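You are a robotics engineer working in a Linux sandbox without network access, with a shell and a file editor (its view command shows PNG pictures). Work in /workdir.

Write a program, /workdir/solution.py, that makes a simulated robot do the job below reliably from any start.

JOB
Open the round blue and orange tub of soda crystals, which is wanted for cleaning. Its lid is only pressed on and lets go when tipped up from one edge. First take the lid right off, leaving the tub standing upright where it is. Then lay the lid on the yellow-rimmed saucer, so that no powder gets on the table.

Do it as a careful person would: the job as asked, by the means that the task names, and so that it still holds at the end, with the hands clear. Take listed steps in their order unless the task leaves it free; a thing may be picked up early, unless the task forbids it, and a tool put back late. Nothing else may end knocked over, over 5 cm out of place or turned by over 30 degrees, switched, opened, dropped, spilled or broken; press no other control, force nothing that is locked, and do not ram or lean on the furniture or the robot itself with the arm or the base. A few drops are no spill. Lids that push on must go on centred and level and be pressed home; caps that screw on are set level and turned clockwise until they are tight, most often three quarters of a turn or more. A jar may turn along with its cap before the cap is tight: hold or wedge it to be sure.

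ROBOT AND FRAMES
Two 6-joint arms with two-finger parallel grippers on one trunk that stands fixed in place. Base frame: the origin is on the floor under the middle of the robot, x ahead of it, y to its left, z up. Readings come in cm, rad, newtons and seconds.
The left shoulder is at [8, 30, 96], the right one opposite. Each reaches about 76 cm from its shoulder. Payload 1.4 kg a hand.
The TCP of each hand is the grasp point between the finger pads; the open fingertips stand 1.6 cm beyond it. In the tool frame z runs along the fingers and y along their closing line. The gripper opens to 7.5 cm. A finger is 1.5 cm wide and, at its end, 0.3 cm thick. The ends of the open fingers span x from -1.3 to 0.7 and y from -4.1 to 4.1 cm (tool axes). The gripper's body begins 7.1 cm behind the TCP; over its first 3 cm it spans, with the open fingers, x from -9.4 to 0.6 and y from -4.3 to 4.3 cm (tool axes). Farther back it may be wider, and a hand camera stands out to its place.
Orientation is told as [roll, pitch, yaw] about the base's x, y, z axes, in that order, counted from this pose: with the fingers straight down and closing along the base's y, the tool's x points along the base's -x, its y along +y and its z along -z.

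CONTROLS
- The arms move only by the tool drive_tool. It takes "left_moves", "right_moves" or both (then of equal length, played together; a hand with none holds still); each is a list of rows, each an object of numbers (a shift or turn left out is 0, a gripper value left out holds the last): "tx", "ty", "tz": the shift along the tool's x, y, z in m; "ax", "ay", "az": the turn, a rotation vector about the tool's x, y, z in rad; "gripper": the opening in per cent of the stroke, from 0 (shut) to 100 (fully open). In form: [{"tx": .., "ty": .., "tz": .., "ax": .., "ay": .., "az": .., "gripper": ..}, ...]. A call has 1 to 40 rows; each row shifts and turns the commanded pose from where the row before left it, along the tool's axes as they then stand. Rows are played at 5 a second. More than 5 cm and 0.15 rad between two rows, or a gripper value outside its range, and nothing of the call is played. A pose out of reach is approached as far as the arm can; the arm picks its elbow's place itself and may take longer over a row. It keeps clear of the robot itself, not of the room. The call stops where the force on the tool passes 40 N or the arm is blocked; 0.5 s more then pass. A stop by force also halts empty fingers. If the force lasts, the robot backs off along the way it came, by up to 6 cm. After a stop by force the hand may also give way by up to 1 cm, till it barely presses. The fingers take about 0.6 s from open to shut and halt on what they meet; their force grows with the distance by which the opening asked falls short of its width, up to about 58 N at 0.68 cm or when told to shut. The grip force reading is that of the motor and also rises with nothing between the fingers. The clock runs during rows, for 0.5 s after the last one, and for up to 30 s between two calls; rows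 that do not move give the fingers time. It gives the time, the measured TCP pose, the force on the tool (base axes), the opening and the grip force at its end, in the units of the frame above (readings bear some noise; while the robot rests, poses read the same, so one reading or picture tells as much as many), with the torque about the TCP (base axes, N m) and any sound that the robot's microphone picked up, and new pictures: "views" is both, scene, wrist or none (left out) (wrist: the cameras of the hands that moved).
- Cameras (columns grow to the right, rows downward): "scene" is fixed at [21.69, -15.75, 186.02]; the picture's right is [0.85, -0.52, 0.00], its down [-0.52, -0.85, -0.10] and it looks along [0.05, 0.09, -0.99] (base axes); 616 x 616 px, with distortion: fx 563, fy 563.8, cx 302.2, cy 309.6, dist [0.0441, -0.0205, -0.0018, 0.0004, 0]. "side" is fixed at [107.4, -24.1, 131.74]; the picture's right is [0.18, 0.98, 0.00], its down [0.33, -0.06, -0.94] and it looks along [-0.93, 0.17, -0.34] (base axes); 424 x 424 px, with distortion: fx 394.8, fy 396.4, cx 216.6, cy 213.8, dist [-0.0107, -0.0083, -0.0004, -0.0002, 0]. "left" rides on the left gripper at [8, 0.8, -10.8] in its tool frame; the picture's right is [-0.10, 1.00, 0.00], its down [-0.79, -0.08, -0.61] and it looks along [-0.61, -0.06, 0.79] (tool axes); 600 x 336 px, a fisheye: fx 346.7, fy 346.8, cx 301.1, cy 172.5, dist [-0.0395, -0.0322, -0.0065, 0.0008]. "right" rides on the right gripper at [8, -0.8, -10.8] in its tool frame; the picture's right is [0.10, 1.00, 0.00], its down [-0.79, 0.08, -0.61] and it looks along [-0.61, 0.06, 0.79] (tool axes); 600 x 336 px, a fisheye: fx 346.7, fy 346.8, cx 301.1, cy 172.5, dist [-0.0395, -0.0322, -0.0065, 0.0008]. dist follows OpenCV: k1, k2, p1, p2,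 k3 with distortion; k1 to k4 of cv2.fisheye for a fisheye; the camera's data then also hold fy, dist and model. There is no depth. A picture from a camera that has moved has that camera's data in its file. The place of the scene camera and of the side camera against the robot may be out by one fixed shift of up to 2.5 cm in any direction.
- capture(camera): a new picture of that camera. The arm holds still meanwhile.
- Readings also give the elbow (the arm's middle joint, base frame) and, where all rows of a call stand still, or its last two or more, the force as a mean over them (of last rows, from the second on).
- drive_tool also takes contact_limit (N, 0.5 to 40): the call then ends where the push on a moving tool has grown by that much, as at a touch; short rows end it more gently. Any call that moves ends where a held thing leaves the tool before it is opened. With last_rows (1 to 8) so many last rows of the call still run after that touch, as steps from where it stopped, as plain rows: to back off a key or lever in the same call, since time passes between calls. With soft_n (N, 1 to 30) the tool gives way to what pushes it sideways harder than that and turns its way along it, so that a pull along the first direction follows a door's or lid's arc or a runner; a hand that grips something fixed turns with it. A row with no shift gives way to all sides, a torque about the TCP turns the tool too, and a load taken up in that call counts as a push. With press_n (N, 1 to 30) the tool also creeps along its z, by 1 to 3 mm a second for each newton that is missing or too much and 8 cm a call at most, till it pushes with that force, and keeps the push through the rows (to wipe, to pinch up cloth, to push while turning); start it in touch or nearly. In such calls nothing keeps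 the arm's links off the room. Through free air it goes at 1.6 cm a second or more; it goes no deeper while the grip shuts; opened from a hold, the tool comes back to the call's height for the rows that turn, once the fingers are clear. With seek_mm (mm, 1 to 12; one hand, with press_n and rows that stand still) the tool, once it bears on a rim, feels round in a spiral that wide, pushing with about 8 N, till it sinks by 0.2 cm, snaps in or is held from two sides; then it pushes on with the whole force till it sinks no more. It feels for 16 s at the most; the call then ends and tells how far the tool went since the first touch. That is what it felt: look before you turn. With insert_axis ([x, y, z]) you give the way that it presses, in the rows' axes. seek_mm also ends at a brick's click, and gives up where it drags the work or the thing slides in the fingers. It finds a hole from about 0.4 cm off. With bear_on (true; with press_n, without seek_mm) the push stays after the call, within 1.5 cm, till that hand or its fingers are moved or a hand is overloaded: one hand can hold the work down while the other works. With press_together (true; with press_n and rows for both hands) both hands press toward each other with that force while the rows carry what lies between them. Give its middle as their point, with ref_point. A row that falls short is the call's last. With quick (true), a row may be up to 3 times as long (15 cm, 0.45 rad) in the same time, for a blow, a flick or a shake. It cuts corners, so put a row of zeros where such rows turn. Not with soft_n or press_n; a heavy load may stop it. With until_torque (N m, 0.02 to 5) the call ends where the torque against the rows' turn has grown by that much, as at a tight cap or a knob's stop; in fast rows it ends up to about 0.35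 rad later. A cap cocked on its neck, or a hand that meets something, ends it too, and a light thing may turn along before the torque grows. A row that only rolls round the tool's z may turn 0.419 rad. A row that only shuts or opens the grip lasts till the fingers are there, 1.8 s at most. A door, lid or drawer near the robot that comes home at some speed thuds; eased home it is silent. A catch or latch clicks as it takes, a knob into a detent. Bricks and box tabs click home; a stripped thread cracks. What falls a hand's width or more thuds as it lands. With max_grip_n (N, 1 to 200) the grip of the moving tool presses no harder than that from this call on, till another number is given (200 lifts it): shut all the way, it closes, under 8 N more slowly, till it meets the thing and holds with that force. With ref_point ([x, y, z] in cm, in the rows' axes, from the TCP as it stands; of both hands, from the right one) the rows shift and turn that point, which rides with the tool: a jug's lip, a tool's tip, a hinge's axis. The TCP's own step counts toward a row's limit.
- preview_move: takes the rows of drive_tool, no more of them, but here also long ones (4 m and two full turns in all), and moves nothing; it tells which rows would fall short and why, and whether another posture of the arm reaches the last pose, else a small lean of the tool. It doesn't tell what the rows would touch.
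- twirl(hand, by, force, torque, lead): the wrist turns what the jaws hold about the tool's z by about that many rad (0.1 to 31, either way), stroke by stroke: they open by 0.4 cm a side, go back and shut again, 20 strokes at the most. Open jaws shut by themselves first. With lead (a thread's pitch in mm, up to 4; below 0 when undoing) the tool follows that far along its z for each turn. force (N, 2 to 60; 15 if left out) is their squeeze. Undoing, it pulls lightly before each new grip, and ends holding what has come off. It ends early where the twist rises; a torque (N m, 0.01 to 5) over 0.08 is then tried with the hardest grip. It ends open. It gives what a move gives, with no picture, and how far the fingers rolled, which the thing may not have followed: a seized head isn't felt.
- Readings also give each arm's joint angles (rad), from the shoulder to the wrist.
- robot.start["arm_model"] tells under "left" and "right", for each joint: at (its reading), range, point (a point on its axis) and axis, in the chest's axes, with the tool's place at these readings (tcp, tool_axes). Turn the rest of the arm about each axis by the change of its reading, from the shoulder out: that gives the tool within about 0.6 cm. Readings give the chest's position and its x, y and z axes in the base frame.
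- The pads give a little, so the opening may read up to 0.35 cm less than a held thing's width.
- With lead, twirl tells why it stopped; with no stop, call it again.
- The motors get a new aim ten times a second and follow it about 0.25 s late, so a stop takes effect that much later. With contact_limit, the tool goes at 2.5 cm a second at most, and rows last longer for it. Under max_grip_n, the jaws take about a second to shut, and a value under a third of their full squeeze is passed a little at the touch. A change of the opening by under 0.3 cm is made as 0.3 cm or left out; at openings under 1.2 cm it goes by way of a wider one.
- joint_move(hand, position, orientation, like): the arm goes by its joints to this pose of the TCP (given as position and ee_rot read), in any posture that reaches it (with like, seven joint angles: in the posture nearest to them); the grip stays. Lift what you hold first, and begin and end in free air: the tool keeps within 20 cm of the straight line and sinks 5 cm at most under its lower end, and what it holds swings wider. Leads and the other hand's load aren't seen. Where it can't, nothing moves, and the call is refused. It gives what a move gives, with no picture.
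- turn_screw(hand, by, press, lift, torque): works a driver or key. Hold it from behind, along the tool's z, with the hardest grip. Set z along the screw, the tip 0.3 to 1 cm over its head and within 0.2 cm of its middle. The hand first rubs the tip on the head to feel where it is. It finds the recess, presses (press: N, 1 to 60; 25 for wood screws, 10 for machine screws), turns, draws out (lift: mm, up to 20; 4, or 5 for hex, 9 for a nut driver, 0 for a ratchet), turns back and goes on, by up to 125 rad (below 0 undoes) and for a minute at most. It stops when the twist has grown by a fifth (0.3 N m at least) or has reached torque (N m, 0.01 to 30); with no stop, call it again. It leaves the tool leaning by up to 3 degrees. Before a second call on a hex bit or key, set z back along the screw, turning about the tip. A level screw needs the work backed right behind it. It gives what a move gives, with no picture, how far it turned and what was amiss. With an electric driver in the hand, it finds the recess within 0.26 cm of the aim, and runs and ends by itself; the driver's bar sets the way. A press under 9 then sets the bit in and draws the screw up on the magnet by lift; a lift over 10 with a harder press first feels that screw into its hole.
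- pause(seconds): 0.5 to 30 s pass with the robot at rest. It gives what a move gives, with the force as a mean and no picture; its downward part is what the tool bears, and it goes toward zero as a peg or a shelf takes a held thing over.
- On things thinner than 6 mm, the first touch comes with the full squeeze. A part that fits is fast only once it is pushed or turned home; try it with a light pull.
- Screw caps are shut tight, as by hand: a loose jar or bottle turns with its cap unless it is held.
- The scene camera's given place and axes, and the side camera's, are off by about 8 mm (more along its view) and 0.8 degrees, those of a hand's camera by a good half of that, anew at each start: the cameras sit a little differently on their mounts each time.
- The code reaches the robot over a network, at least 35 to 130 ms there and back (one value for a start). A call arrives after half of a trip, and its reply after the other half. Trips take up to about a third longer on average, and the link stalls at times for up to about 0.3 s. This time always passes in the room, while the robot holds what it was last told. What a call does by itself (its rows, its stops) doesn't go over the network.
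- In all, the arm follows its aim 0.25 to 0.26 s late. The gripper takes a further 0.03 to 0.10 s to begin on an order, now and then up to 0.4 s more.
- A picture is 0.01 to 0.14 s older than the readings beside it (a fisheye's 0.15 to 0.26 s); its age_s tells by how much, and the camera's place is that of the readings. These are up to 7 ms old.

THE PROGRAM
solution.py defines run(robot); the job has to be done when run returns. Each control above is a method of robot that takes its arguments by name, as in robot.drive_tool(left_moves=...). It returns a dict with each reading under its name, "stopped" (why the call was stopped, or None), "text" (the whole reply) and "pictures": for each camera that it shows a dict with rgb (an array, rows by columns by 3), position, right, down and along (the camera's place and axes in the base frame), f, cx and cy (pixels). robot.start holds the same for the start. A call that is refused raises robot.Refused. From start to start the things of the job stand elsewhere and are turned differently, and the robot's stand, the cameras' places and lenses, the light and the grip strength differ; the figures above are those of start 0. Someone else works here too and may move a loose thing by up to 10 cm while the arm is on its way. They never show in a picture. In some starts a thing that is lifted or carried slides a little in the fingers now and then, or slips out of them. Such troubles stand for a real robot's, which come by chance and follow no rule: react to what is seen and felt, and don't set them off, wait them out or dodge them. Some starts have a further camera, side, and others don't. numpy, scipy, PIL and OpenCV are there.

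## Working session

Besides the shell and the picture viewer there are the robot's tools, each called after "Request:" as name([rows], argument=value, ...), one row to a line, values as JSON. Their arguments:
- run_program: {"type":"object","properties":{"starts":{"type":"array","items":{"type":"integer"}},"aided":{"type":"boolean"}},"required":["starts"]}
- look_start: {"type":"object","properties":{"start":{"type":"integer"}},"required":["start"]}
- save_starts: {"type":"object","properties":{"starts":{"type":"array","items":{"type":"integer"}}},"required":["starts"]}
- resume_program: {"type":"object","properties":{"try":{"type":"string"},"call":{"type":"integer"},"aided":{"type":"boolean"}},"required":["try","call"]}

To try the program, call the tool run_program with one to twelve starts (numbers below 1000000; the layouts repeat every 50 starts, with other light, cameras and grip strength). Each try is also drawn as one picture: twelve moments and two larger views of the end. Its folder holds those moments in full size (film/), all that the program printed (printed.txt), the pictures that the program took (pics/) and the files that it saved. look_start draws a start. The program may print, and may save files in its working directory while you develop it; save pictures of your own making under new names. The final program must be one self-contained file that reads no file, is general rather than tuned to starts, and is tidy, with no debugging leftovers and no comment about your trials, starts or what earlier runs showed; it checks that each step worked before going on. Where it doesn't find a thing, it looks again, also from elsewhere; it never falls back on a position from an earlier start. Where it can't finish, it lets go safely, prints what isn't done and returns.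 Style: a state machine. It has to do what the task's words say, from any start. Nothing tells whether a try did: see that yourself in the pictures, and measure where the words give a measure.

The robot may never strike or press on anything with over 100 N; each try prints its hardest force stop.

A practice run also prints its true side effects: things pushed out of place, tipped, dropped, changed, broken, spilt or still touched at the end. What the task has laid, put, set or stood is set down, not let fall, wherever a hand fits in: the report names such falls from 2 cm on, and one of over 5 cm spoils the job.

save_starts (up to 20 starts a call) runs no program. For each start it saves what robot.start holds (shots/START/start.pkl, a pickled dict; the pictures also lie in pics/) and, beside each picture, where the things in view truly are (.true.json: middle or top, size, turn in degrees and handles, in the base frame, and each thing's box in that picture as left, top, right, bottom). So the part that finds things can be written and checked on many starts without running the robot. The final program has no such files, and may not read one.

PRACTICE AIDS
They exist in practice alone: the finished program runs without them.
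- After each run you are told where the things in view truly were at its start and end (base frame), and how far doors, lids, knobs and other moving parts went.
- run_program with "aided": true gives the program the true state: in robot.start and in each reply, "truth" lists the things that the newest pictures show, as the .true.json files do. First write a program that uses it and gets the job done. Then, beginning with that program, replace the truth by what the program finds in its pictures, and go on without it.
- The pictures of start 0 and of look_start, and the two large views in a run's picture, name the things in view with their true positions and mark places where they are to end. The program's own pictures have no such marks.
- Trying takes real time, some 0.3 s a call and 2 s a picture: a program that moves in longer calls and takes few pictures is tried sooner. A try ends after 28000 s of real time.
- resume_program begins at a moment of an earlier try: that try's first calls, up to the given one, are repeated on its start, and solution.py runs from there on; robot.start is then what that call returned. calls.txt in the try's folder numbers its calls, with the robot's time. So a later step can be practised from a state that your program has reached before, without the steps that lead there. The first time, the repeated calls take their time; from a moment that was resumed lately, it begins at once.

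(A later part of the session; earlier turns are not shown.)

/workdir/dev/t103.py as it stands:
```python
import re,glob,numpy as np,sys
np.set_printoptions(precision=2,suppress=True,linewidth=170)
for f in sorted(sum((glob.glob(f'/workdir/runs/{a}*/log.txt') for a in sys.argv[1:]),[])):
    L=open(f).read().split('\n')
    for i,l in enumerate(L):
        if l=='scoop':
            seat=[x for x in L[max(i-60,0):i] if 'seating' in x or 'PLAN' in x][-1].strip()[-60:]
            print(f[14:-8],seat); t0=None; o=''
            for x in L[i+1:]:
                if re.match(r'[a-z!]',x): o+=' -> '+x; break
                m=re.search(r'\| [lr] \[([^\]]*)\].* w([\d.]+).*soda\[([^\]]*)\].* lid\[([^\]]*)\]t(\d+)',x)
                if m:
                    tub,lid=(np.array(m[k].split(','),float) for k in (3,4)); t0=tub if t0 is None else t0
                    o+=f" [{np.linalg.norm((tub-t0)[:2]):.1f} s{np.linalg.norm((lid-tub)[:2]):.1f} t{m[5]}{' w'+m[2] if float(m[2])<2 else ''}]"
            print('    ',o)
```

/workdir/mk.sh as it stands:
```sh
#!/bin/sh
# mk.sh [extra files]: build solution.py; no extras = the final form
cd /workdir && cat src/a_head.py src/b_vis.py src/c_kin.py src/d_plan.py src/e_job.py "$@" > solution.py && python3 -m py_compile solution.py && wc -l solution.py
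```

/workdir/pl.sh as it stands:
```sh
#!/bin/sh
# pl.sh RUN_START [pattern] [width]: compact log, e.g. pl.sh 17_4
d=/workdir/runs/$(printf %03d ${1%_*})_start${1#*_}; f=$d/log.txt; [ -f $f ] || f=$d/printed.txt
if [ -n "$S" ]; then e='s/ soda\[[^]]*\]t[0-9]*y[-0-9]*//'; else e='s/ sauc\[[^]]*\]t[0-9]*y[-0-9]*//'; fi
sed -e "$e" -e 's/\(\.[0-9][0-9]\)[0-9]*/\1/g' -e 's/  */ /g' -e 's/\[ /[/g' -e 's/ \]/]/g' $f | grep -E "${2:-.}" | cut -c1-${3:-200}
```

Request:
run_program(starts=[6108,6158,6133,6174,6105,6161,6119,6077,6131,6187,6140,6094], aided=true)

```text
start 6108: the program ran to its end; ended at 172 s after 105 calls; force stops 0; side effects: none; picture: runs/074_start6108/film.png
truly, at the start (base frame, cm): soda crystals tub middle [52.5, -17.9, 94.0], turned -50.0 degrees; lid middle [52.5, -17.9, 99.2], turned -50.0 degrees; saucer middle [38.8, 21.9, 89.5], turned -80.0 degrees; monitor power button middle [40.8, -76.6, 103.6], slid to -0.0 (shut 0.0, open 0.2); round stool seat middle [9.0, -51.0, 64.3], turned to -0.0 degrees (shut -1350.0, open 4050.0)
truly, at the end (base frame, cm): soda crystals tub middle [55.5, -17.8, 94.0], turned -51.0 degrees; lid middle [38.8, 21.1, 90.7], turned 8.0 degrees; saucer middle [39.1, 22.4, 89.5], turned -82.0 degrees; monitor power button middle [40.8, -76.6, 103.6], slid to -0.0 (shut 0.0, open 0.2); ramekin middle [65.0, -32.8, 90.9], turned -90.0 degrees
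truly, parts that move: monitor power button slides from 0 (shut) to 2 (open) mm: -0 at the start, -0 to -0 on the way, -0 at the end; round stool seat turns from -1350 (shut) to 4050 (open) degrees: -0 at the start, -0 to -0 on the way, -0 at the end
! draw: injected slip
! D1.8 Q12+ lid off 1.3 z90.7 t6 n105

start 6158: the program ran to its end; ended at 159 s after 107 calls; force stops 0; side effects: none; picture: runs/074_start6158/film.png
truly, at the start (base frame, cm): soda crystals tub middle [52.5, -17.9, 94.0], turned -50.0 degrees; lid middle [52.5, -17.9, 99.2], turned -50.0 degrees; saucer middle [38.8, 21.9, 89.5], turned -80.0 degrees; monitor power button middle [40.8, -76.6, 103.6], slid to -0.0 (shut 0.0, open 0.2); round stool seat middle [9.0, -51.0, 64.3], turned to -0.0 degrees (shut -1350.0, open 4050.0)
truly, at the end (base frame, cm): soda crystals tub middle [54.1, -16.6, 94.0], turned -49.0 degrees; lid middle [38.2, 21.4, 90.8], turned -45.0 degrees; saucer middle [39.1, 22.4, 89.5], turned -81.0 degrees; monitor power button middle [40.8, -76.6, 103.6], slid to -0.0 (shut 0.0, open 0.2); ramekin middle [65.0, -32.8, 90.9], turned -90.0 degrees
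truly, parts that move: monitor power button slides from 0 (shut) to 2 (open) mm: -0 at the start, -0 to -0 on the way, -0 at the end; round stool seat turns from -1350 (shut) to 4050 (open) degrees: -0 at the start, -0 to -0 on the way, -0 at the end
! draw: injected slip
! D2.8 Q12+ lid off 1.3 z90.8 t7 n107

start 6133: the program ran to its end; ended at 153 s after 107 calls; force stops 0; side effects: none; picture: runs/074_start6133/film.png
truly, at the start (base frame, cm): soda crystals tub middle [40.3, -11.7, 94.0], turned 162.0 degrees; lid middle [40.3, -11.7, 99.2], turned 162.0 degrees; saucer middle [38.7, 10.9, 89.5], turned 66.0 degrees; ramekin middle [52.1, -42.0, 90.9], turned -90.0 degrees; monitor power button middle [40.8, -81.6, 103.6], slid to -0.0 (shut 0.0, open 0.2); round stool seat middle [9.0, -56.0, 64.3], turned to -0.0 degrees (shut -1350.0, open 4050.0)
truly, at the end (base frame, cm): soda crystals tub middle [42.1, -10.1, 94.0], turned 161.0 degrees; lid middle [38.6, 10.9, 90.7], turned 167.0 degrees; saucer middle [39.2, 11.5, 89.5], turned 65.0 degrees; ramekin middle [52.1, -42.0, 90.9], turned -90.0 degrees; monitor power button middle [40.8, -81.6, 103.6], slid to -0.0 (shut 0.0, open 0.2)
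truly, parts that move: monitor power button slides from 0 (shut) to 2 (open) mm: -0 at the start, -0 to -0 on the way, -0 at the end; round stool seat turns from -1350 (shut) to 4050 (open) degrees: -0 at the start, -0 to -0 on the way, -0 at the end
! draw: injected slip
! D1.8 Q12+ lid off 0.8 z90.7 t4 n107

start 6174: the program ran to its end; ended at 170 s after 114 calls; force stops 0; side effects: none; picture: runs/074_start6174/film.png
truly, at the start (base frame, cm): soda crystals tub middle [38.2, -17.1, 94.0], turned 178.0 degrees; lid middle [38.2, -17.1, 99.2], turned 178.0 degrees; saucer middle [52.4, 11.8, 89.5], turned -11.0 degrees; ramekin middle [58.2, -42.0, 90.9], turned -90.0 degrees; monitor power button middle [40.8, -81.6, 103.6], slid to -0.0 (shut 0.0, open 0.2); round stool seat middle [9.0, -56.0, 64.3], turned to -0.0 degrees (shut -1350.0, open 4050.0)
truly, at the end (base frame, cm): soda crystals tub middle [38.8, -18.5, 94.0], turned 173.0 degrees; lid middle [51.4, 11.8, 90.8], turned -78.0 degrees; saucer middle [52.8, 11.9, 89.5], turned -6.0 degrees; ramekin middle [58.2, -42.0, 90.9], turned -90.0 degrees
truly, parts that move: monitor power button slides from 0 (shut) to 2 (open) mm: -0 at the start, -0 to -0 on the way, -0 at the end; round stool seat turns from -1350 (shut) to 4050 (open) degrees: -0 at the start, -0 to -0 on the way, -0 at the end
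! draw: injected slip
! D2.8 Q12+ lid off 1.4 z90.8 t7 n114

start 6105: the program ran to its end; ended at 162 s after 105 calls; force stops 0; side effects: none; picture: runs/074_start6105/film.png
truly, at the start (base frame, cm): soda crystals tub middle [46.1, -21.7, 94.0], turned -121.0 degrees; lid middle [46.1, -21.7, 99.2], turned -121.0 degrees; saucer middle [53.1, 19.9, 89.5], turned 148.0 degrees; monitor power button middle [40.8, -76.6, 103.6], slid to -0.0 (shut 0.0, open 0.2); ramekin middle [57.7, -37.0, 90.9], turned -90.0 degrees; round stool seat middle [9.0, -51.0, 64.3], turned to -0.0 degrees (shut -1350.0, open 4050.0)
truly, at the end (base frame, cm): soda crystals tub middle [46.8, -21.7, 94.0], turned -121.0 degrees; lid middle [52.1, 19.3, 90.7], turned -119.0 degrees; saucer middle [53.2, 20.0, 89.5], turned 147.0 degrees; monitor power button middle [40.8, -76.6, 103.6], slid to -0.0 (shut 0.0, open 0.2); ramekin middle [57.7, -37.0, 90.9], turned -90.0 degrees
truly, parts that move: monitor power button slides from 0 (shut) to 2 (open) mm: -0 at the start, -0 to -0 on the way, -0 at the end; round stool seat turns from -1350 (shut) to 4050 (open) degrees: -0 at the start, -0 to -0 on the way, -0 at the end
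! draw: injected slip
! D1.8 Q12+ lid off 1.3 z90.7 t5 n105

start 6161: the program ran to its end; ended at 173 s after 112 calls; force stops 0; side effects: none; picture: runs/074_start6161/film.png
truly, at the start (base frame, cm): soda crystals tub middle [64.7, -3.2, 94.0], turned 8.0 degrees; lid middle [64.7, -3.2, 99.2], turned 8.0 degrees; saucer middle [60.7, 25.0, 89.5], turned -3.0 degrees; monitor power button middle [40.8, -76.6, 103.6], slid to -0.0 (shut 0.0, open 0.2); round stool seat middle [9.0, -51.0, 64.3], turned to -0.0 degrees (shut -1350.0, open 4050.0)
truly, at the end (base frame, cm): soda crystals tub middle [65.9, -4.2, 94.0], turned 4.0 degrees; lid middle [62.5, 24.8, 90.7], turned 39.0 degrees; saucer middle [61.4, 25.0, 89.5], turned -3.0 degrees
truly, parts that move: monitor power button slides from 0 (shut) to 2 (open) mm: -0 at the start, -0 to -0 on the way, -0 at the end; round stool seat turns from -1350 (shut) to 4050 (open) degrees: -0 at the start, -0 to -0 on the way, -0 at the end
! draw: injected slip
! D2.8 Q12+ lid off 1.1 z90.7 t6 n112

start 6119: the program ran to its end; ended at 212 s after 113 calls; force stops 0; side effects: tub with lid/cap was dropped, not set down; picture: runs/074_start6119/film.png
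truly, at the start (base frame, cm): soda crystals tub middle [60.0, -8.4, 94.0], turned 76.0 degrees; lid middle [60.0, -8.4, 99.2], turned 76.0 degrees; saucer middle [63.5, 20.3, 89.5], turned -73.0 degrees; monitor power button middle [40.8, -81.6, 103.6], slid to -0.0 (shut 0.0, open 0.2); round stool seat middle [9.0, -56.0, 64.3], turned to -0.0 degrees (shut -1350.0, open 4050.0)
truly, at the end (base frame, cm): soda crystals tub middle [60.3, -8.7, 94.0], turned 72.0 degrees; lid middle [61.4, -16.4, 94.2], turned 68.0 degrees; saucer middle [63.5, 20.3, 89.5], turned -73.0 degrees; ramekin middle [65.0, -31.2, 90.9], turned -90.0 degrees
truly, parts that move: monitor power button slides from 0 (shut) to 2 (open) mm: -0 at the start, -0 to -0 on the way, -0 at the end; round stool seat turns from -1350 (shut) to 4050 (open) degrees: -0 at the start, -0 to -0 on the way, -0 at the end
! draw: injected slip
! sight_lid: the tub and its lid are not where they were
! sight_lid: the tub and its lid are not where they were
! sight_lid: the tub and its lid are not where they were
! sight_lid: the tub and its lid are not where they were
! sight_lid: the tub and its lid are not where they were
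! sight_lid: the tub and its lid are not where they were
! sight_lid: the tub and its lid are not where they were
Not done: take the lid off the tub and lay it on the saucer (the tub and its lid are not where they were).
! D1.8 Q12+ lid off 36.8 z94.2 t70 n113

start 6077: the program ran to its end; ended at 164 s after 111 calls; force stops 0; side effects: none; picture: runs/074_start6077/film.png
truly, at the start (base frame, cm): soda crystals tub middle [54.1, -11.2, 94.0], turned -32.0 degrees; lid middle [54.1, -11.2, 99.2], turned -32.0 degrees; saucer middle [68.3, 6.6, 89.5], turned 87.0 degrees; monitor power button middle [40.8, -81.6, 103.6], slid to -0.0 (shut 0.0, open 0.2); round stool seat middle [9.0, -56.0, 64.3], turned to -0.0 degrees (shut -1350.0, open 4050.0)
truly, at the end (base frame, cm): soda crystals tub middle [54.8, -11.9, 94.0], turned -36.0 degrees; lid middle [67.0, 7.8, 90.8], turned -20.0 degrees; saucer middle [68.1, 6.8, 89.5], turned 89.0 degrees; ramekin middle [69.5, -42.0, 90.9], turned -90.0 degrees
truly, parts that move: monitor power button slides from 0 (shut) to 2 (open) mm: -0 at the start, -0 to -0 on the way, -0 at the end; round stool seat turns from -1350 (shut) to 4050 (open) degrees: -0 at the start, -0 to -0 on the way, -0 at the end
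! draw: injected slip
! D1.0 Q12+ lid off 1.5 z90.8 t9 n111

start 6131: the program ran to its end; ended at 164 s after 105 calls; force stops 0; side effects: none; picture: runs/074_start6131/film.png
truly, at the start (base frame, cm): soda crystals tub middle [66.2, -12.2, 94.0], turned -33.0 degrees; lid middle [66.2, -12.2, 99.2], turned -33.0 degrees; saucer middle [46.9, 16.2, 89.5], turned 89.0 degrees; ramekin middle [65.0, -39.9, 90.9], turned -90.0 degrees; monitor power button middle [40.8, -86.6, 103.6], slid to -0.0 (shut 0.0, open 0.2); round stool seat middle [9.0, -61.0, 64.3], turned to -0.0 degrees (shut -1350.0, open 4050.0)
truly, at the end (base frame, cm): soda crystals tub middle [67.2, -12.6, 94.0], turned -36.0 degrees; lid middle [46.8, 17.0, 90.7], turned -73.0 degrees; saucer middle [47.4, 15.8, 89.5], turned 86.0 degrees; ramekin middle [65.0, -39.9, 90.9], turned -90.0 degrees; monitor power button middle [40.8, -86.6, 103.6], slid to -0.0 (shut 0.0, open 0.2)
truly, parts that move: monitor power button slides from 0 (shut) to 2 (open) mm: -0 at the start, -0 to -0 on the way, -0 at the end; round stool seat turns from -1350 (shut) to 4050 (open) degrees: -0 at the start, -0 to -0 on the way, -0 at the end
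! draw: injected slip
! D1.8 Q12+ lid off 1.3 z90.7 t7 n105

start 6187: the program ran to its end; ended at 165 s after 104 calls; force stops 0; side effects: none; picture: runs/074_start6187/film.png
truly, at the start (base frame, cm): soda crystals tub middle [52.9, -12.7, 94.0], turned 117.0 degrees; lid middle [52.9, -12.7, 99.2], turned 117.0 degrees; saucer middle [49.4, 16.0, 89.5], turned -175.0 degrees; monitor power button middle [40.8, -81.6, 103.6], slid to -0.0 (shut 0.0, open 0.2); round stool seat middle [9.0, -56.0, 64.3], turned to -0.0 degrees (shut -1350.0, open 4050.0)
truly, at the end (base frame, cm): soda crystals tub middle [53.7, -12.5, 94.0], turned 117.0 degrees; lid middle [48.7, 15.4, 90.8], turned 101.0 degrees; saucer middle [49.7, 16.2, 89.5], turned -176.0 degrees; monitor power button middle [40.8, -81.6, 103.6], slid to -0.0 (shut 0.0, open 0.2); ramekin middle [65.0, -29.7, 90.9], turned -90.0 degrees
truly, parts that move: monitor power button slides from 0 (shut) to 2 (open) mm: -0 at the start, -0 to -0 on the way, -0 at the end; round stool seat turns from -1350 (shut) to 4050 (open) degrees: -0 at the start, -0 to -0 on the way, -0 at the end
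! draw: injected slip
! D2.8 Q12+ lid off 1.3 z90.8 t7 n104

start 6140: the program ran to its end; ended at 161 s after 110 calls; force stops 0; side effects: none; picture: runs/074_start6140/film.png
truly, at the start (base frame, cm): soda crystals tub middle [63.9, -18.1, 94.0], turned 113.0 degrees; lid middle [63.9, -18.1, 99.2], turned 113.0 degrees; saucer middle [53.3, 10.3, 89.5], turned 133.0 degrees; ramekin middle [70.0, -35.9, 90.9], turned -90.0 degrees; round stool seat middle [14.0, -61.0, 64.3], turned to -0.0 degrees (shut -1350.0, open 4050.0)
truly, at the end (base frame, cm): soda crystals tub middle [65.2, -18.7, 94.0], turned 113.0 degrees; lid middle [52.1, 10.4, 90.8], turned 144.0 degrees; saucer middle [53.4, 10.4, 89.5], turned 138.0 degrees; ramekin middle [70.0, -35.9, 90.9], turned -90.0 degrees
truly, parts that move: round stool seat turns from -1350 (shut) to 4050 (open) degrees: -0 at the start, -0 to -0 on the way, -0 at the end
! draw: injected slip
! D1.8 Q12+ lid off 1.3 z90.8 t7 n110

start 6094: the program ran to its end; ended at 159 s after 111 calls; force stops 0; side effects: none; picture: runs/074_start6094/film.png
truly, at the start (base frame, cm): soda crystals tub middle [51.2, -18.7, 94.0], turned -117.0 degrees; lid middle [51.2, -18.7, 99.2], turned -117.0 degrees; saucer middle [41.9, 8.8, 89.5], turned -59.0 degrees; monitor power button middle [40.8, -76.6, 103.6], slid to -0.0 (shut 0.0, open 0.2); round stool seat middle [9.0, -51.0, 64.3], turned to -0.0 degrees (shut -1350.0, open 4050.0); ramekin middle [65.0, -41.3, 90.9], turned -90.0 degrees
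truly, at the end (base frame, cm): soda crystals tub middle [53.4, -17.9, 94.0], turned -117.0 degrees; lid middle [41.2, 7.9, 90.8], turned -71.0 degrees; saucer middle [41.9, 9.0, 89.5], turned -57.0 degrees; monitor power button middle [40.8, -76.6, 103.6], slid to -0.0 (shut 0.0, open 0.2); ramekin middle [65.0, -41.3, 90.9], turned -90.0 degrees
truly, parts that move: monitor power button slides from 0 (shut) to 2 (open) mm: -0 at the start, -0 to -0 on the way, -0 at the end; round stool seat turns from -1350 (shut) to 4050 (open) degrees: -0 at the start, -0 to -0 on the way, -0 at the end
! draw: injected slip
! D1.0 Q12+ lid off 1.3 z90.8 t5 n111
```

```bash
cd /workdir; ./pl.sh 74_6119 '' 170 | awk '/^pinch/{f=1} f' | grep -v 'fit tub' | head -28; python3 dev/t103.py 074 2>&1 | cut -c1-200
```

```text
pinch
 #44 cap left soda[60.2,-8.5,94.0]t0y73 lid[60.2,-8.5,99.3]t0y69
 seating [0. 0. 0.13] [0. 0. 0.]
 #45 cap left soda[60.2,-8.5,94.0]t0y73 lid[60.2,-8.5,99.3]t0y69
 locate [59.54 -8.86 100.27]
 #46 t66 | l [57.47 -1.89 99.52] e[-0.27 0.12 0.25] w3.02 F[-5 1 1] m0.37 soda[60.2,-8.5,94.0]t0y73 lid[60.2,-8.5,99.3]t0y69
 #47 t67 | l [57.87 -2.78 99.87] e[-0.19 0.13 0.4] w3.02 F[-5 3 1] m0.38 soda[60.2,-8.5,94.0]t0y73 lid[60.2,-8.5,99.3]t0y69
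 #48 t68 | l [58.26 -3.4 99.91] e[-0.04 0.52 0.58] w3.02 F[-4 4 1] m0.40 soda[60.2,-8.6,94.0]t0y73 lid[60.2,-8.5,99.3]t0y69
 #49 t70 | l [58.45 -3.43 99.91] e[0.15 0.49 0.58] w0.86 F[-4 3 2] m0.40 soda[60.3,-8.7,94.0]t0y72 lid[60.3,-8.7,99.5]t3y68
free
 #50 cap left soda[60.3,-8.7,94.0]t0y72 lid[60.3,-8.7,99.5]t3y68
 #51 t73 | l [58.61 -3.2 100.46] e[0.05 0.11 -1.64] w0.86 F[-1 0 -3] m0.39 soda[60.3,-8.7,94.0]t0y72 lid[60.3,-8.7,99.9]t2y67
 #52 t74 | l [58.47 -3.47 101.91] e[0.21 0.04 -1.41] w0.86 F[0 0 -2] m0.38 soda[60.3,-8.7,94.0]t0y72 lid[60.1,-8.9,101.4]t2y66
 #53 cap left soda[60.3,-8.7,94.0]t0y72 lid[60.1,-8.9,101.4]t2y66
 fit body [59.57 -9.13 100.49] d[0.09 0.08 -0.05] n[2.55 2.43] 81 0.77
 lid_gap 2.07
draw
 #54 t76 | l [58.52 -3.42 102.91] e[0.09 0.02 -1.26] w0.86 F[-1 0 -3] m0.39 soda[60.3,-8.7,94.0]t0y72 lid[60.2,-8.8,102.4]t2y67
 #55 t77 | l [58.93 -5.18 102.64] e[-0.09 0.23 0.26] w0.86 F[-4 3 0] m0.42 soda[60.3,-8.7,94.0]t0y72 lid[60.7,-10.5,102.1]t2y67
 #56 t78 | l [58.89 -5.24 102.63] e[-0.13 0.17 0.25] w2.57 F[-3 2 1] m0.42 soda[60.3,-8.7,94.0]t0y72 lid[61.6,-16.4,94.3]t70y63
 #57 t80 | l [58.06 -1.63 102.2] e[0.19 -0.06 -0.82] w2.57 F[4 -1 0] m0.37 soda[60.3,-8.7,94.0]t0y72 lid[61.4,-16.4,94.2]t70y68
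 #58 t82 | l [58. -1.66 102.54] e[0.13 -0.08 -0.5] w0.00 F[3 -2 -1] m0.37 soda[60.3,-8.7,94.0]t0y72 lid[61.4,-16.4,94.2]t70y68
 INJECT drop
! draw: injected slip
recover
 #59 t83 | l [58. -1.65 102.55] e[0.13 -0.07 -0.49] w3.00 F[3 -1 -1] m0.37 soda[60.3,-8.7,94.0]t0y72 lid[61.4,-16.4,94.2]t70y68
 #60 t85 | l [58.08 -1.73 99.85] e[0.22 -0.07 0.75] w3.00 F[-1 0 1] m0.37 soda[60.3,-8.7,94.0]t0y72 lid[61.4,-16.4,94.2]t70y68
 #61 t87 | l [56.68 1.66 99.59] e[0.24 -0.23 -0.72] w3.00 F[4 -1 -2] m0.31 soda[60.3,-8.7,94.0]t0y72 lid[61.4,-16.4,94.2]t70y68
074_start6077  -60 dip 2 s-1.00 off[ 0.16 -0.72  2.72] [ 0.48 -1.44  0.38]
      [0.0 s1.2 t6] [0.0 s1.2 t6] [0.0 s1.8 t7] [0.0 s2.0 t7] [0.4 s2.0 t7] [0.4 s2.1 t10 w0.87] -> draw
074_start6094 23 hd 23 dip 2 s1.00 off[-1.7  -0.61  0.93] [1.42 0.94 0.38]
      [0.0 s1.1 t7] [0.0 s1.1 t7] [0.0 s1.5 t7] [0.0 s1.5 t7] [0.0 s2.7 t8] [0.0 s2.9 t8] [1.0 s2.9 t8] [1.1 s3.0 t10 w0.89] -> draw
074_start6108 hd 7 dip 2 s-1.00 off[-0.59  1.05  0.54] [ 2.65 -0.24  0.38]
      [0.0 s1.9 t7] [0.0 s1.9 t7] [0.0 s1.9 t7] [0.0 s2.0 t8] [0.0 s2.0 t7] [0.8 s2.6 t10] [0.8 s2.7 t10 w0.88] -> draw
074_start6131  -15 dip 2 s-1.00 off[ 2.53 -0.04 -2.43] [ 2.12 -0.71  0.38]
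      [0.0 s1.8 t7] [0.0 s1.8 t7] [0.0 s1.8 t7] [0.0 s1.8 t7] [0.0 s2.0 t7] [0.1 s2.2 t9] [0.1 s2.3 t11 w0.90] -> draw
074_start6133 45 hd 45 dip 2 s1.00 off[ 0.6  -0.77  0.02] [1.44 2.17 0.38]
      [0.0 s2.0 t7] [0.0 s2.1 t7] [0.0 s2.2 t7] [0.0 s2.2 t7] [0.0 s2.2 t7] [0.0 s2.6 t8] [0.0 s2.9 t8] [1.8 s2.9 t8] [1.8 s3.1 t6 w0.88] -> draw
074_start6140 d -23 dip 2 s1.00 off[-0.53 -0.8   1.38] [ 1.93 -0.72  0.38]
      [0.0 s1.7 t7] [0.0 s1.7 t7] [0.0 s1.7 t7] [0.0 s1.7 t7] [0.0 s1.9 t7] [0.1 s2.1 t7] [0.1 s2.2 t9 w0.87] -> draw
074_start6158 45 hd 45 dip 2 s1.00 off[ 0.08 -0.46 -1.3 ] [2.83 1.65 0.38]
      [0.0 s2.8 t8] [0.0 s3.3 t9] [0.0 s3.8 t9] [0.0 s4.0 t9] [0.4 s4.1 t11] [0.4 s4.3 t14 w0.90] -> draw
074_start6161  -52 dip 2 s-1.00 off[-0.74 -0.68 -0.88] [ 1.44 -3.13  0.38]
      [0.0 s2.8 t8] [0.0 s2.8 t8] [0.0 s2.8 t8] [0.0 s2.8 t8] [0.0 s2.8 t8] [0.0 s2.8 t8] [0.0 s2.8 t8] [0.0 s3.1 t8] [0.0 s3.1 t8] [0.2 s3.6 t12] [0.2 s3.7 t13 w0.88] -> draw
074_start6174 8 hd -98 dip 2 s1.00 off[0.27 1.57 2.1 ] [ 0.48 -3.37  0.38]
      [0.0 s2.8 t8] [0.0 s2.8 t8] [0.0 s2.8 t8] [0.0 s2.8 t8] [0.0 s3.1 t9] [0.0 s3.2 t9] [0.4 s3.5 t11] [0.4 s3.8 t11 w0.87] -> draw
```

```bash
cd /workdir; ./mk.sh; cp solution.py final_v19.py; cp -r src src_v19; awk 'length>100' solution.py | wc -l; python3 -m pyflakes solution.py 2>&1 | head
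```

```text
1542 solution.py
0
python3.13: No module named pyflakes
```

Request:
run_program(starts=[5012,5013,5014,5015,5016,5017,5018,5019,5020,5021,5022,5023])

```text
start 5012: the program ran to its end; ended at 109 s after 76 calls; force stops 0; side effects: none; picture: runs/075_start5012/film.png
truly, at the start (base frame, cm): soda crystals tub middle [49.5, -17.0, 94.0], turned 157.0 degrees; lid middle [49.5, -17.0, 99.2], turned 157.0 degrees; saucer middle [40.5, 14.5, 89.5], turned -116.0 degrees; monitor power button middle [40.8, -76.6, 103.6], slid to -0.0 (shut 0.0, open 0.2); round stool seat middle [9.0, -51.0, 64.3], turned to -0.0 degrees (shut -1350.0, open 4050.0); ramekin middle [65.0, -45.2, 90.9], turned -90.0 degrees
truly, at the end (base frame, cm): soda crystals tub middle [50.3, -16.7, 94.0], turned 156.0 degrees; lid middle [40.4, 13.8, 90.8], turned 170.0 degrees; saucer middle [40.9, 15.0, 89.5], turned -116.0 degrees; monitor power button middle [40.8, -76.6, 103.6], slid to -0.0 (shut 0.0, open 0.2); ramekin middle [65.0, -45.2, 90.9], turned -90.0 degrees
truly, parts that move: monitor power button slides from 0 (shut) to 2 (open) mm: -0 at the start, -0 to -0 on the way, -0 at the end; round stool seat turns from -1350 (shut) to 4050 (open) degrees: -0 at the start, -0 to -0 on the way, -0 at the end

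start 5013: the program ran to its end; ended at 114 s after 78 calls; force stops 0; side effects: none; picture: runs/075_start5013/film.png
truly, at the start (base frame, cm): soda crystals tub middle [52.3, -12.6, 94.0], turned -46.0 degrees; lid middle [52.3, -12.6, 99.2], turned -46.0 degrees; saucer middle [49.4, 11.9, 89.5], turned -53.0 degrees; ramekin middle [61.9, -37.0, 90.9], turned -90.0 degrees; round stool seat middle [14.0, -51.0, 64.3], turned to -0.0 degrees (shut -1350.0, open 4050.0)
truly, at the end (base frame, cm): soda crystals tub middle [52.9, -12.4, 94.0], turned -46.0 degrees; lid middle [47.4, 11.6, 90.8], turned -89.0 degrees; saucer middle [48.7, 11.8, 89.5], turned -54.0 degrees; ramekin middle [61.9, -37.0, 90.9], turned -90.0 degrees
truly, parts that move: round stool seat turns from -1350 (shut) to 4050 (open) degrees: -0 at the start, -0 to -0 on the way, -0 at the end

start 5014: the program ran to its end; ended at 117 s after 84 calls; force stops 0; side effects: none; picture: runs/075_start5014/film.png
truly, at the start (base frame, cm): soda crystals tub middle [59.7, -5.0, 94.0], turned -139.0 degrees; lid middle [59.7, -5.0, 99.2], turned -139.0 degrees; saucer middle [43.5, 20.6, 89.5], turned -14.0 degrees; monitor power button middle [40.8, -81.6, 103.6], slid to -0.0 (shut 0.0, open 0.2); round stool seat middle [9.0, -56.0, 64.3], turned to -0.0 degrees (shut -1350.0, open 4050.0); ramekin middle [65.0, -36.8, 90.9], turned -90.0 degrees
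truly, at the end (base frame, cm): soda crystals tub middle [60.4, -5.0, 94.0], turned -141.0 degrees; lid middle [43.0, 20.0, 90.8], turned -90.0 degrees; saucer middle [43.9, 21.0, 89.5], turned -15.0 degrees; monitor power button middle [40.8, -81.6, 103.6], slid to -0.0 (shut 0.0, open 0.2); ramekin middle [65.0, -36.8, 90.9], turned -90.0 degrees
truly, parts that move: monitor power button slides from 0 (shut) to 2 (open) mm: -0 at the start, -0 to -0 on the way, -0 at the end; round stool seat turns from -1350 (shut) to 4050 (open) degrees: -0 at the start, -0 to -0 on the way, -0 at the end

start 5015: the program ran to its end; ended at 122 s after 84 calls; force stops 0; side effects: none; picture: runs/075_start5015/film.png
truly, at the start (base frame, cm): soda crystals tub middle [51.9, -14.4, 94.0], turned -44.0 degrees; lid middle [51.9, -14.4, 99.2], turned -44.0 degrees; saucer middle [50.5, 18.7, 89.5], turned -173.0 degrees; round stool seat middle [14.0, -56.0, 64.3], turned to -0.0 degrees (shut -1350.0, open 4050.0); ramekin middle [70.0, -33.5, 90.9], turned -90.0 degrees
truly, at the end (base frame, cm): soda crystals tub middle [52.6, -14.3, 94.0], turned -45.0 degrees; lid middle [51.4, 18.8, 90.7], turned -63.0 degrees; saucer middle [50.4, 18.6, 89.5], turned -174.0 degrees; ramekin middle [70.0, -33.5, 90.9], turned -90.0 degrees
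truly, parts that move: round stool seat turns from -1350 (shut) to 4050 (open) degrees: -0 at the start, -0 to -0 on the way, -0 at the end

start 5016: the program ran to its end; ended at 117 s after 80 calls; force stops 0; side effects: none; picture: runs/075_start5016/film.png
truly, at the start (base frame, cm): soda crystals tub middle [51.2, -13.6, 94.0], turned 134.0 degrees; lid middle [51.2, -13.6, 99.2], turned 134.0 degrees; saucer middle [53.3, 18.4, 89.5], turned -50.0 degrees; round stool seat middle [19.0, -56.0, 64.3], turned to -0.0 degrees (shut -1350.0, open 4050.0); ramekin middle [67.3, -42.0, 90.9], turned -90.0 degrees
truly, at the end (base frame, cm): soda crystals tub middle [52.0, -13.9, 94.0], turned 134.0 degrees; lid middle [52.3, 17.4, 90.8], turned 173.0 degrees; saucer middle [53.4, 18.4, 89.5], turned -50.0 degrees; ramekin middle [67.3, -42.0, 90.9], turned -90.0 degrees
truly, parts that move: round stool seat turns from -1350 (shut) to 4050 (open) degrees: -0 at the start, -0 to -0 on the way, -0 at the end

start 5017: the program ran to its end; ended at 116 s after 81 calls; force stops 0; side effects: none; picture: runs/075_start5017/film.png
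truly, at the start (base frame, cm): soda crystals tub middle [61.3, -6.9, 94.0], turned -46.0 degrees; lid middle [61.3, -6.9, 99.2], turned -46.0 degrees; saucer middle [38.9, 9.6, 89.5], turned 171.0 degrees; monitor power button middle [40.8, -86.6, 103.6], slid to -0.0 (shut 0.0, open 0.2); round stool seat middle [9.0, -61.0, 64.3], turned to -0.0 degrees (shut -1350.0, open 4050.0); ramekin middle [65.0, -38.6, 90.9], turned -90.0 degrees
truly, at the end (base frame, cm): soda crystals tub middle [62.0, -6.9, 94.0], turned -50.0 degrees; lid middle [38.6, 9.1, 90.7], turned 24.0 degrees; saucer middle [39.3, 10.1, 89.5], turned 170.0 degrees; ramekin middle [65.0, -38.6, 90.9], turned -90.0 degrees; monitor power button middle [40.8, -86.6, 103.6], slid to -0.0 (shut 0.0, open 0.2)
truly, parts that move: monitor power button slides from 0 (shut) to 2 (open) mm: -0 at the start, -0 to -0 on the way, -0 at the end; round stool seat turns from -1350 (shut) to 4050 (open) degrees: -0 at the start, -0 to -0 on the way, -0 at the end

start 5018: the program ran to its end; ended at 115 s after 80 calls; force stops 0; side effects: none; picture: runs/075_start5018/film.png
truly, at the start (base frame, cm): soda crystals tub middle [54.3, -4.6, 94.0], turned -77.0 degrees; lid middle [54.3, -4.6, 99.2], turned -77.0 degrees; saucer middle [66.5, 24.0, 89.5], turned 155.0 degrees; round stool seat middle [14.0, -51.0, 64.3], turned to -0.0 degrees (shut -1350.0, open 4050.0); ramekin middle [70.0, -28.5, 90.9], turned -90.0 degrees
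truly, at the end (base frame, cm): soda crystals tub middle [54.4, -4.6, 94.0], turned -81.0 degrees; lid middle [65.4, 24.2, 90.7], turned -43.0 degrees; saucer middle [66.5, 23.9, 89.5], turned 155.0 degrees; ramekin middle [70.0, -28.5, 90.9], turned -90.0 degrees
truly, parts that move: round stool seat turns from -1350 (shut) to 4050 (open) degrees: -0 at the start, -0 to -0 on the way, -0 at the end

start 5019: the program ran to its end; ended at 114 s after 80 calls; force stops 0; side effects: none; picture: runs/075_start5019/film.png
truly, at the start (base frame, cm): soda crystals tub middle [60.0, -8.4, 94.0], turned 76.0 degrees; lid middle [60.0, -8.4, 99.2], turned 76.0 degrees; saucer middle [63.5, 20.3, 89.5], turned -73.0 degrees; monitor power button middle [40.8, -81.6, 103.6], slid to -0.0 (shut 0.0, open 0.2); round stool seat middle [9.0, -56.0, 64.3], turned to -0.0 degrees (shut -1350.0, open 4050.0)
truly, at the end (base frame, cm): soda crystals tub middle [60.6, -9.0, 94.0], turned 71.0 degrees; lid middle [63.1, 20.7, 90.8], turned 118.0 degrees; saucer middle [64.1, 20.1, 89.5], turned -75.0 degrees; ramekin middle [65.0, -31.2, 90.9], turned -90.0 degrees
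truly, parts that move: monitor power button slides from 0 (shut) to 2 (open) mm: -0 at the start, -0 to -0 on the way, -0 at the end; round stool seat turns from -1350 (shut) to 4050 (open) degrees: -0 at the start, -0 to -0 on the way, -0 at the end

start 5020: the program ran to its end; ended at 183 s after 145 calls; force stops 0; side effects: none; picture: runs/075_start5020/film.png
truly, at the start (base frame, cm): soda crystals tub middle [54.6, -16.8, 94.0], turned 36.0 degrees; lid middle [54.6, -16.8, 99.2], turned 36.0 degrees; saucer middle [59.3, 23.1, 89.5], turned -125.0 degrees; round stool seat middle [14.0, -51.0, 64.3], turned to -0.0 degrees (shut -1350.0, open 4050.0); ramekin middle [70.0, -31.4, 90.9], turned -90.0 degrees
truly, at the end (base frame, cm): soda crystals tub middle [53.4, -15.5, 94.0], turned 35.0 degrees; lid middle [59.2, 23.7, 90.8], turned 104.0 degrees; saucer middle [60.3, 23.0, 89.5], turned -126.0 degrees; ramekin middle [70.0, -31.4, 90.9], turned -90.0 degrees
truly, parts that move: round stool seat turns from -1350 (shut) to 4050 (open) degrees: -0 at the start, -0 to -0 on the way, -0 at the end

start 5021: the program ran to its end; ended at 199 s after 159 calls; force stops 0; side effects: none; picture: runs/075_start5021/film.png
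truly, at the start (base frame, cm): soda crystals tub middle [72.1, -10.9, 94.0], turned -17.0 degrees; lid middle [72.1, -10.9, 99.2], turned -17.0 degrees; saucer middle [54.4, -0.5, 89.5], turned -26.0 degrees; ramekin middle [80.0, -40.4, 90.9], turned -90.0 degrees; round stool seat middle [24.0, -61.0, 64.3], turned to -0.0 degrees (shut -1350.0, open 4050.0)
truly, at the end (base frame, cm): soda crystals tub middle [71.0, -10.6, 94.0], turned -12.0 degrees; lid middle [55.7, -1.2, 90.8], turned 4.0 degrees; saucer middle [54.4, -0.6, 89.5], turned -28.0 degrees
truly, parts that move: round stool seat turns from -1350 (shut) to 4050 (open) degrees: -0 at the start, -0 to -0 on the way, -0 at the end

start 5022: the program ran to its end; ended at 108 s after 77 calls; force stops 0; side effects: none; picture: runs/075_start5022/film.png
truly, at the start (base frame, cm): soda crystals tub middle [45.8, -10.9, 94.0], turned 82.0 degrees; lid middle [45.8, -10.9, 99.2], turned 82.0 degrees; saucer middle [54.1, 17.3, 89.5], turned -142.0 degrees; round stool seat middle [14.0, -56.0, 64.3], turned to -0.0 degrees (shut -1350.0, open 4050.0); ramekin middle [70.0, -31.2, 90.9], turned -90.0 degrees
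truly, at the end (base frame, cm): soda crystals tub middle [46.1, -11.5, 94.0], turned 80.0 degrees; lid middle [53.4, 17.9, 90.7], turned 101.0 degrees; saucer middle [54.2, 16.9, 89.5], turned -145.0 degrees; ramekin middle [70.0, -31.2, 90.9], turned -90.0 degrees
truly, parts that move: round stool seat turns from -1350 (shut) to 4050 (open) degrees: -0 at the start, -0 to -0 on the way, -0 at the end

start 5023: the program ran to its end; ended at 112 s after 76 calls; force stops 0; side effects: none; picture: runs/075_start5023/film.png
truly, at the start (base frame, cm): soda crystals tub middle [55.7, -9.3, 94.0], turned -48.0 degrees; lid middle [55.7, -9.3, 99.2], turned -48.0 degrees; saucer middle [43.6, 16.7, 89.5], turned -164.0 degrees; monitor power button middle [40.8, -81.6, 103.6], slid to -0.0 (shut 0.0, open 0.2); round stool seat middle [9.0, -56.0, 64.3], turned to -0.0 degrees (shut -1350.0, open 4050.0)
truly, at the end (base frame, cm): soda crystals tub middle [56.4, -9.5, 94.0], turned -50.0 degrees; lid middle [43.4, 16.3, 90.8], turned 5.0 degrees; saucer middle [44.1, 17.3, 89.5], turned -164.0 degrees; monitor power button middle [40.8, -81.6, 103.6], slid to -0.0 (shut 0.0, open 0.2); ramekin middle [65.0, -28.4, 90.9], turned -90.0 degrees
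truly, parts that move: monitor power button slides from 0 (shut) to 2 (open) mm: -0 at the start, -0 to -0 on the way, -0 at the end; round stool seat turns from -1350 (shut) to 4050 (open) degrees: -0 at the start, -0 to -0 on the way, -0 at the end
```

```bash
cd /workdir; ls runs/075_start5020/film runs/075_start5020/pics | head -70 | tr '\n' ' '; echo; for s in 5020 5021; do echo "== $s"; cat runs/075_start$s/printed.txt; awk '{k=substr($4,1,1); if($0~/stop/) k="["$1" STOP]"; printf "%s", k}' runs/075_start$s/calls.txt; echo; grep -i stop runs/075_start$s/calls.txt | head; done; cat sheet.py | head -30
```

```text
runs/075_start5020/film: 00_0s.png 01_13s.png 02_29s.png 03_46s.png 04_61s.png 05_79s.png 06_91s.png 07_113s.png 08_129s.png 09_153s.png 10_165s.png 11_183s.png  runs/075_start5020/pics: 000_left.json 000_left.png 000_right.json 000_right.png 000_scene.json 000_scene.png 000_side.json 000_side.png 005_scene.json 005_scene.png 008_left.json 008_left.png 009_right.json 009_right.png 011_left.json 011_left.png 012_right.json 012_right.png 015_left.json 015_left.png 017_right.json 017_right.png 028_left.json 028_left.png 030_left.json 030_left.png 032_left.json 032_left.png 037_left.json 037_left.png 039_right.json 039_right.png 052_left.json 052_left.png 055_left.json 055_left.png 057_left.json 057_left.png 062_left.json 062_left.png 064_right.json 064_right.png 080_left.json 080_left.png 081_right.json 081_right.png 084_left.json 084_left.png 085_right.json 085_right.png 087_left.json 087_left.png 091_left.json 091_left.png 092_right.json 
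== 5020
djjcdccdccdcdcddddddddcdcdcdddcdcddddddddddcdcdcdddcdcddddddddddddccdccdcddccddddddddddddcdcdddddjjcdcdcdccddddcddcddddcddddddcdcddcdcdddddjjcdjj
== 5021
djjcdccdccdcdcdcdddddddddddddccdccdcddcddddddddddddcdcdcddddddcddddccdcddddddddddddccdccdcdcdddddddddcdcddddddjjcdcdcdccddddcddcddddcddddddcddcddcdcdddddjjcdjj
import pickle,sys
import numpy as np,cv2
from PIL import Image
cam=sys.argv[1]; ids=[int(x) for x in sys.argv[3].split(',')]; w=int(sys.argv[4]); nc=int(sys.argv[5])
ims=[]
for i in ids:
    s=pickle.load(open(f'shots/{i}/start.pkl','rb'))
    im=s['pictures'][cam]['rgb']
    h=int(w*im.shape[0]/im.shape[1])
    im=cv2.resize(im,(w,h),interpolation=cv2.INTER_AREA)
    cv2.putText(im,str(i),(5,20),0,0.7,(0,255,0),2)
    ims.append(im)
H=max(i.shape[0] for i in ims)
ims=[np.pad(i,((0,H-i.shape[0]),(0,0),(0,0))) for i in ims]
while len(ims)%nc: ims.append(ims[0]*0)
Image.fromarray(np.vstack([np.hstack(ims[k:k+nc]) for k in range(0,len(ims),nc)])).save(sys.argv[2])
```

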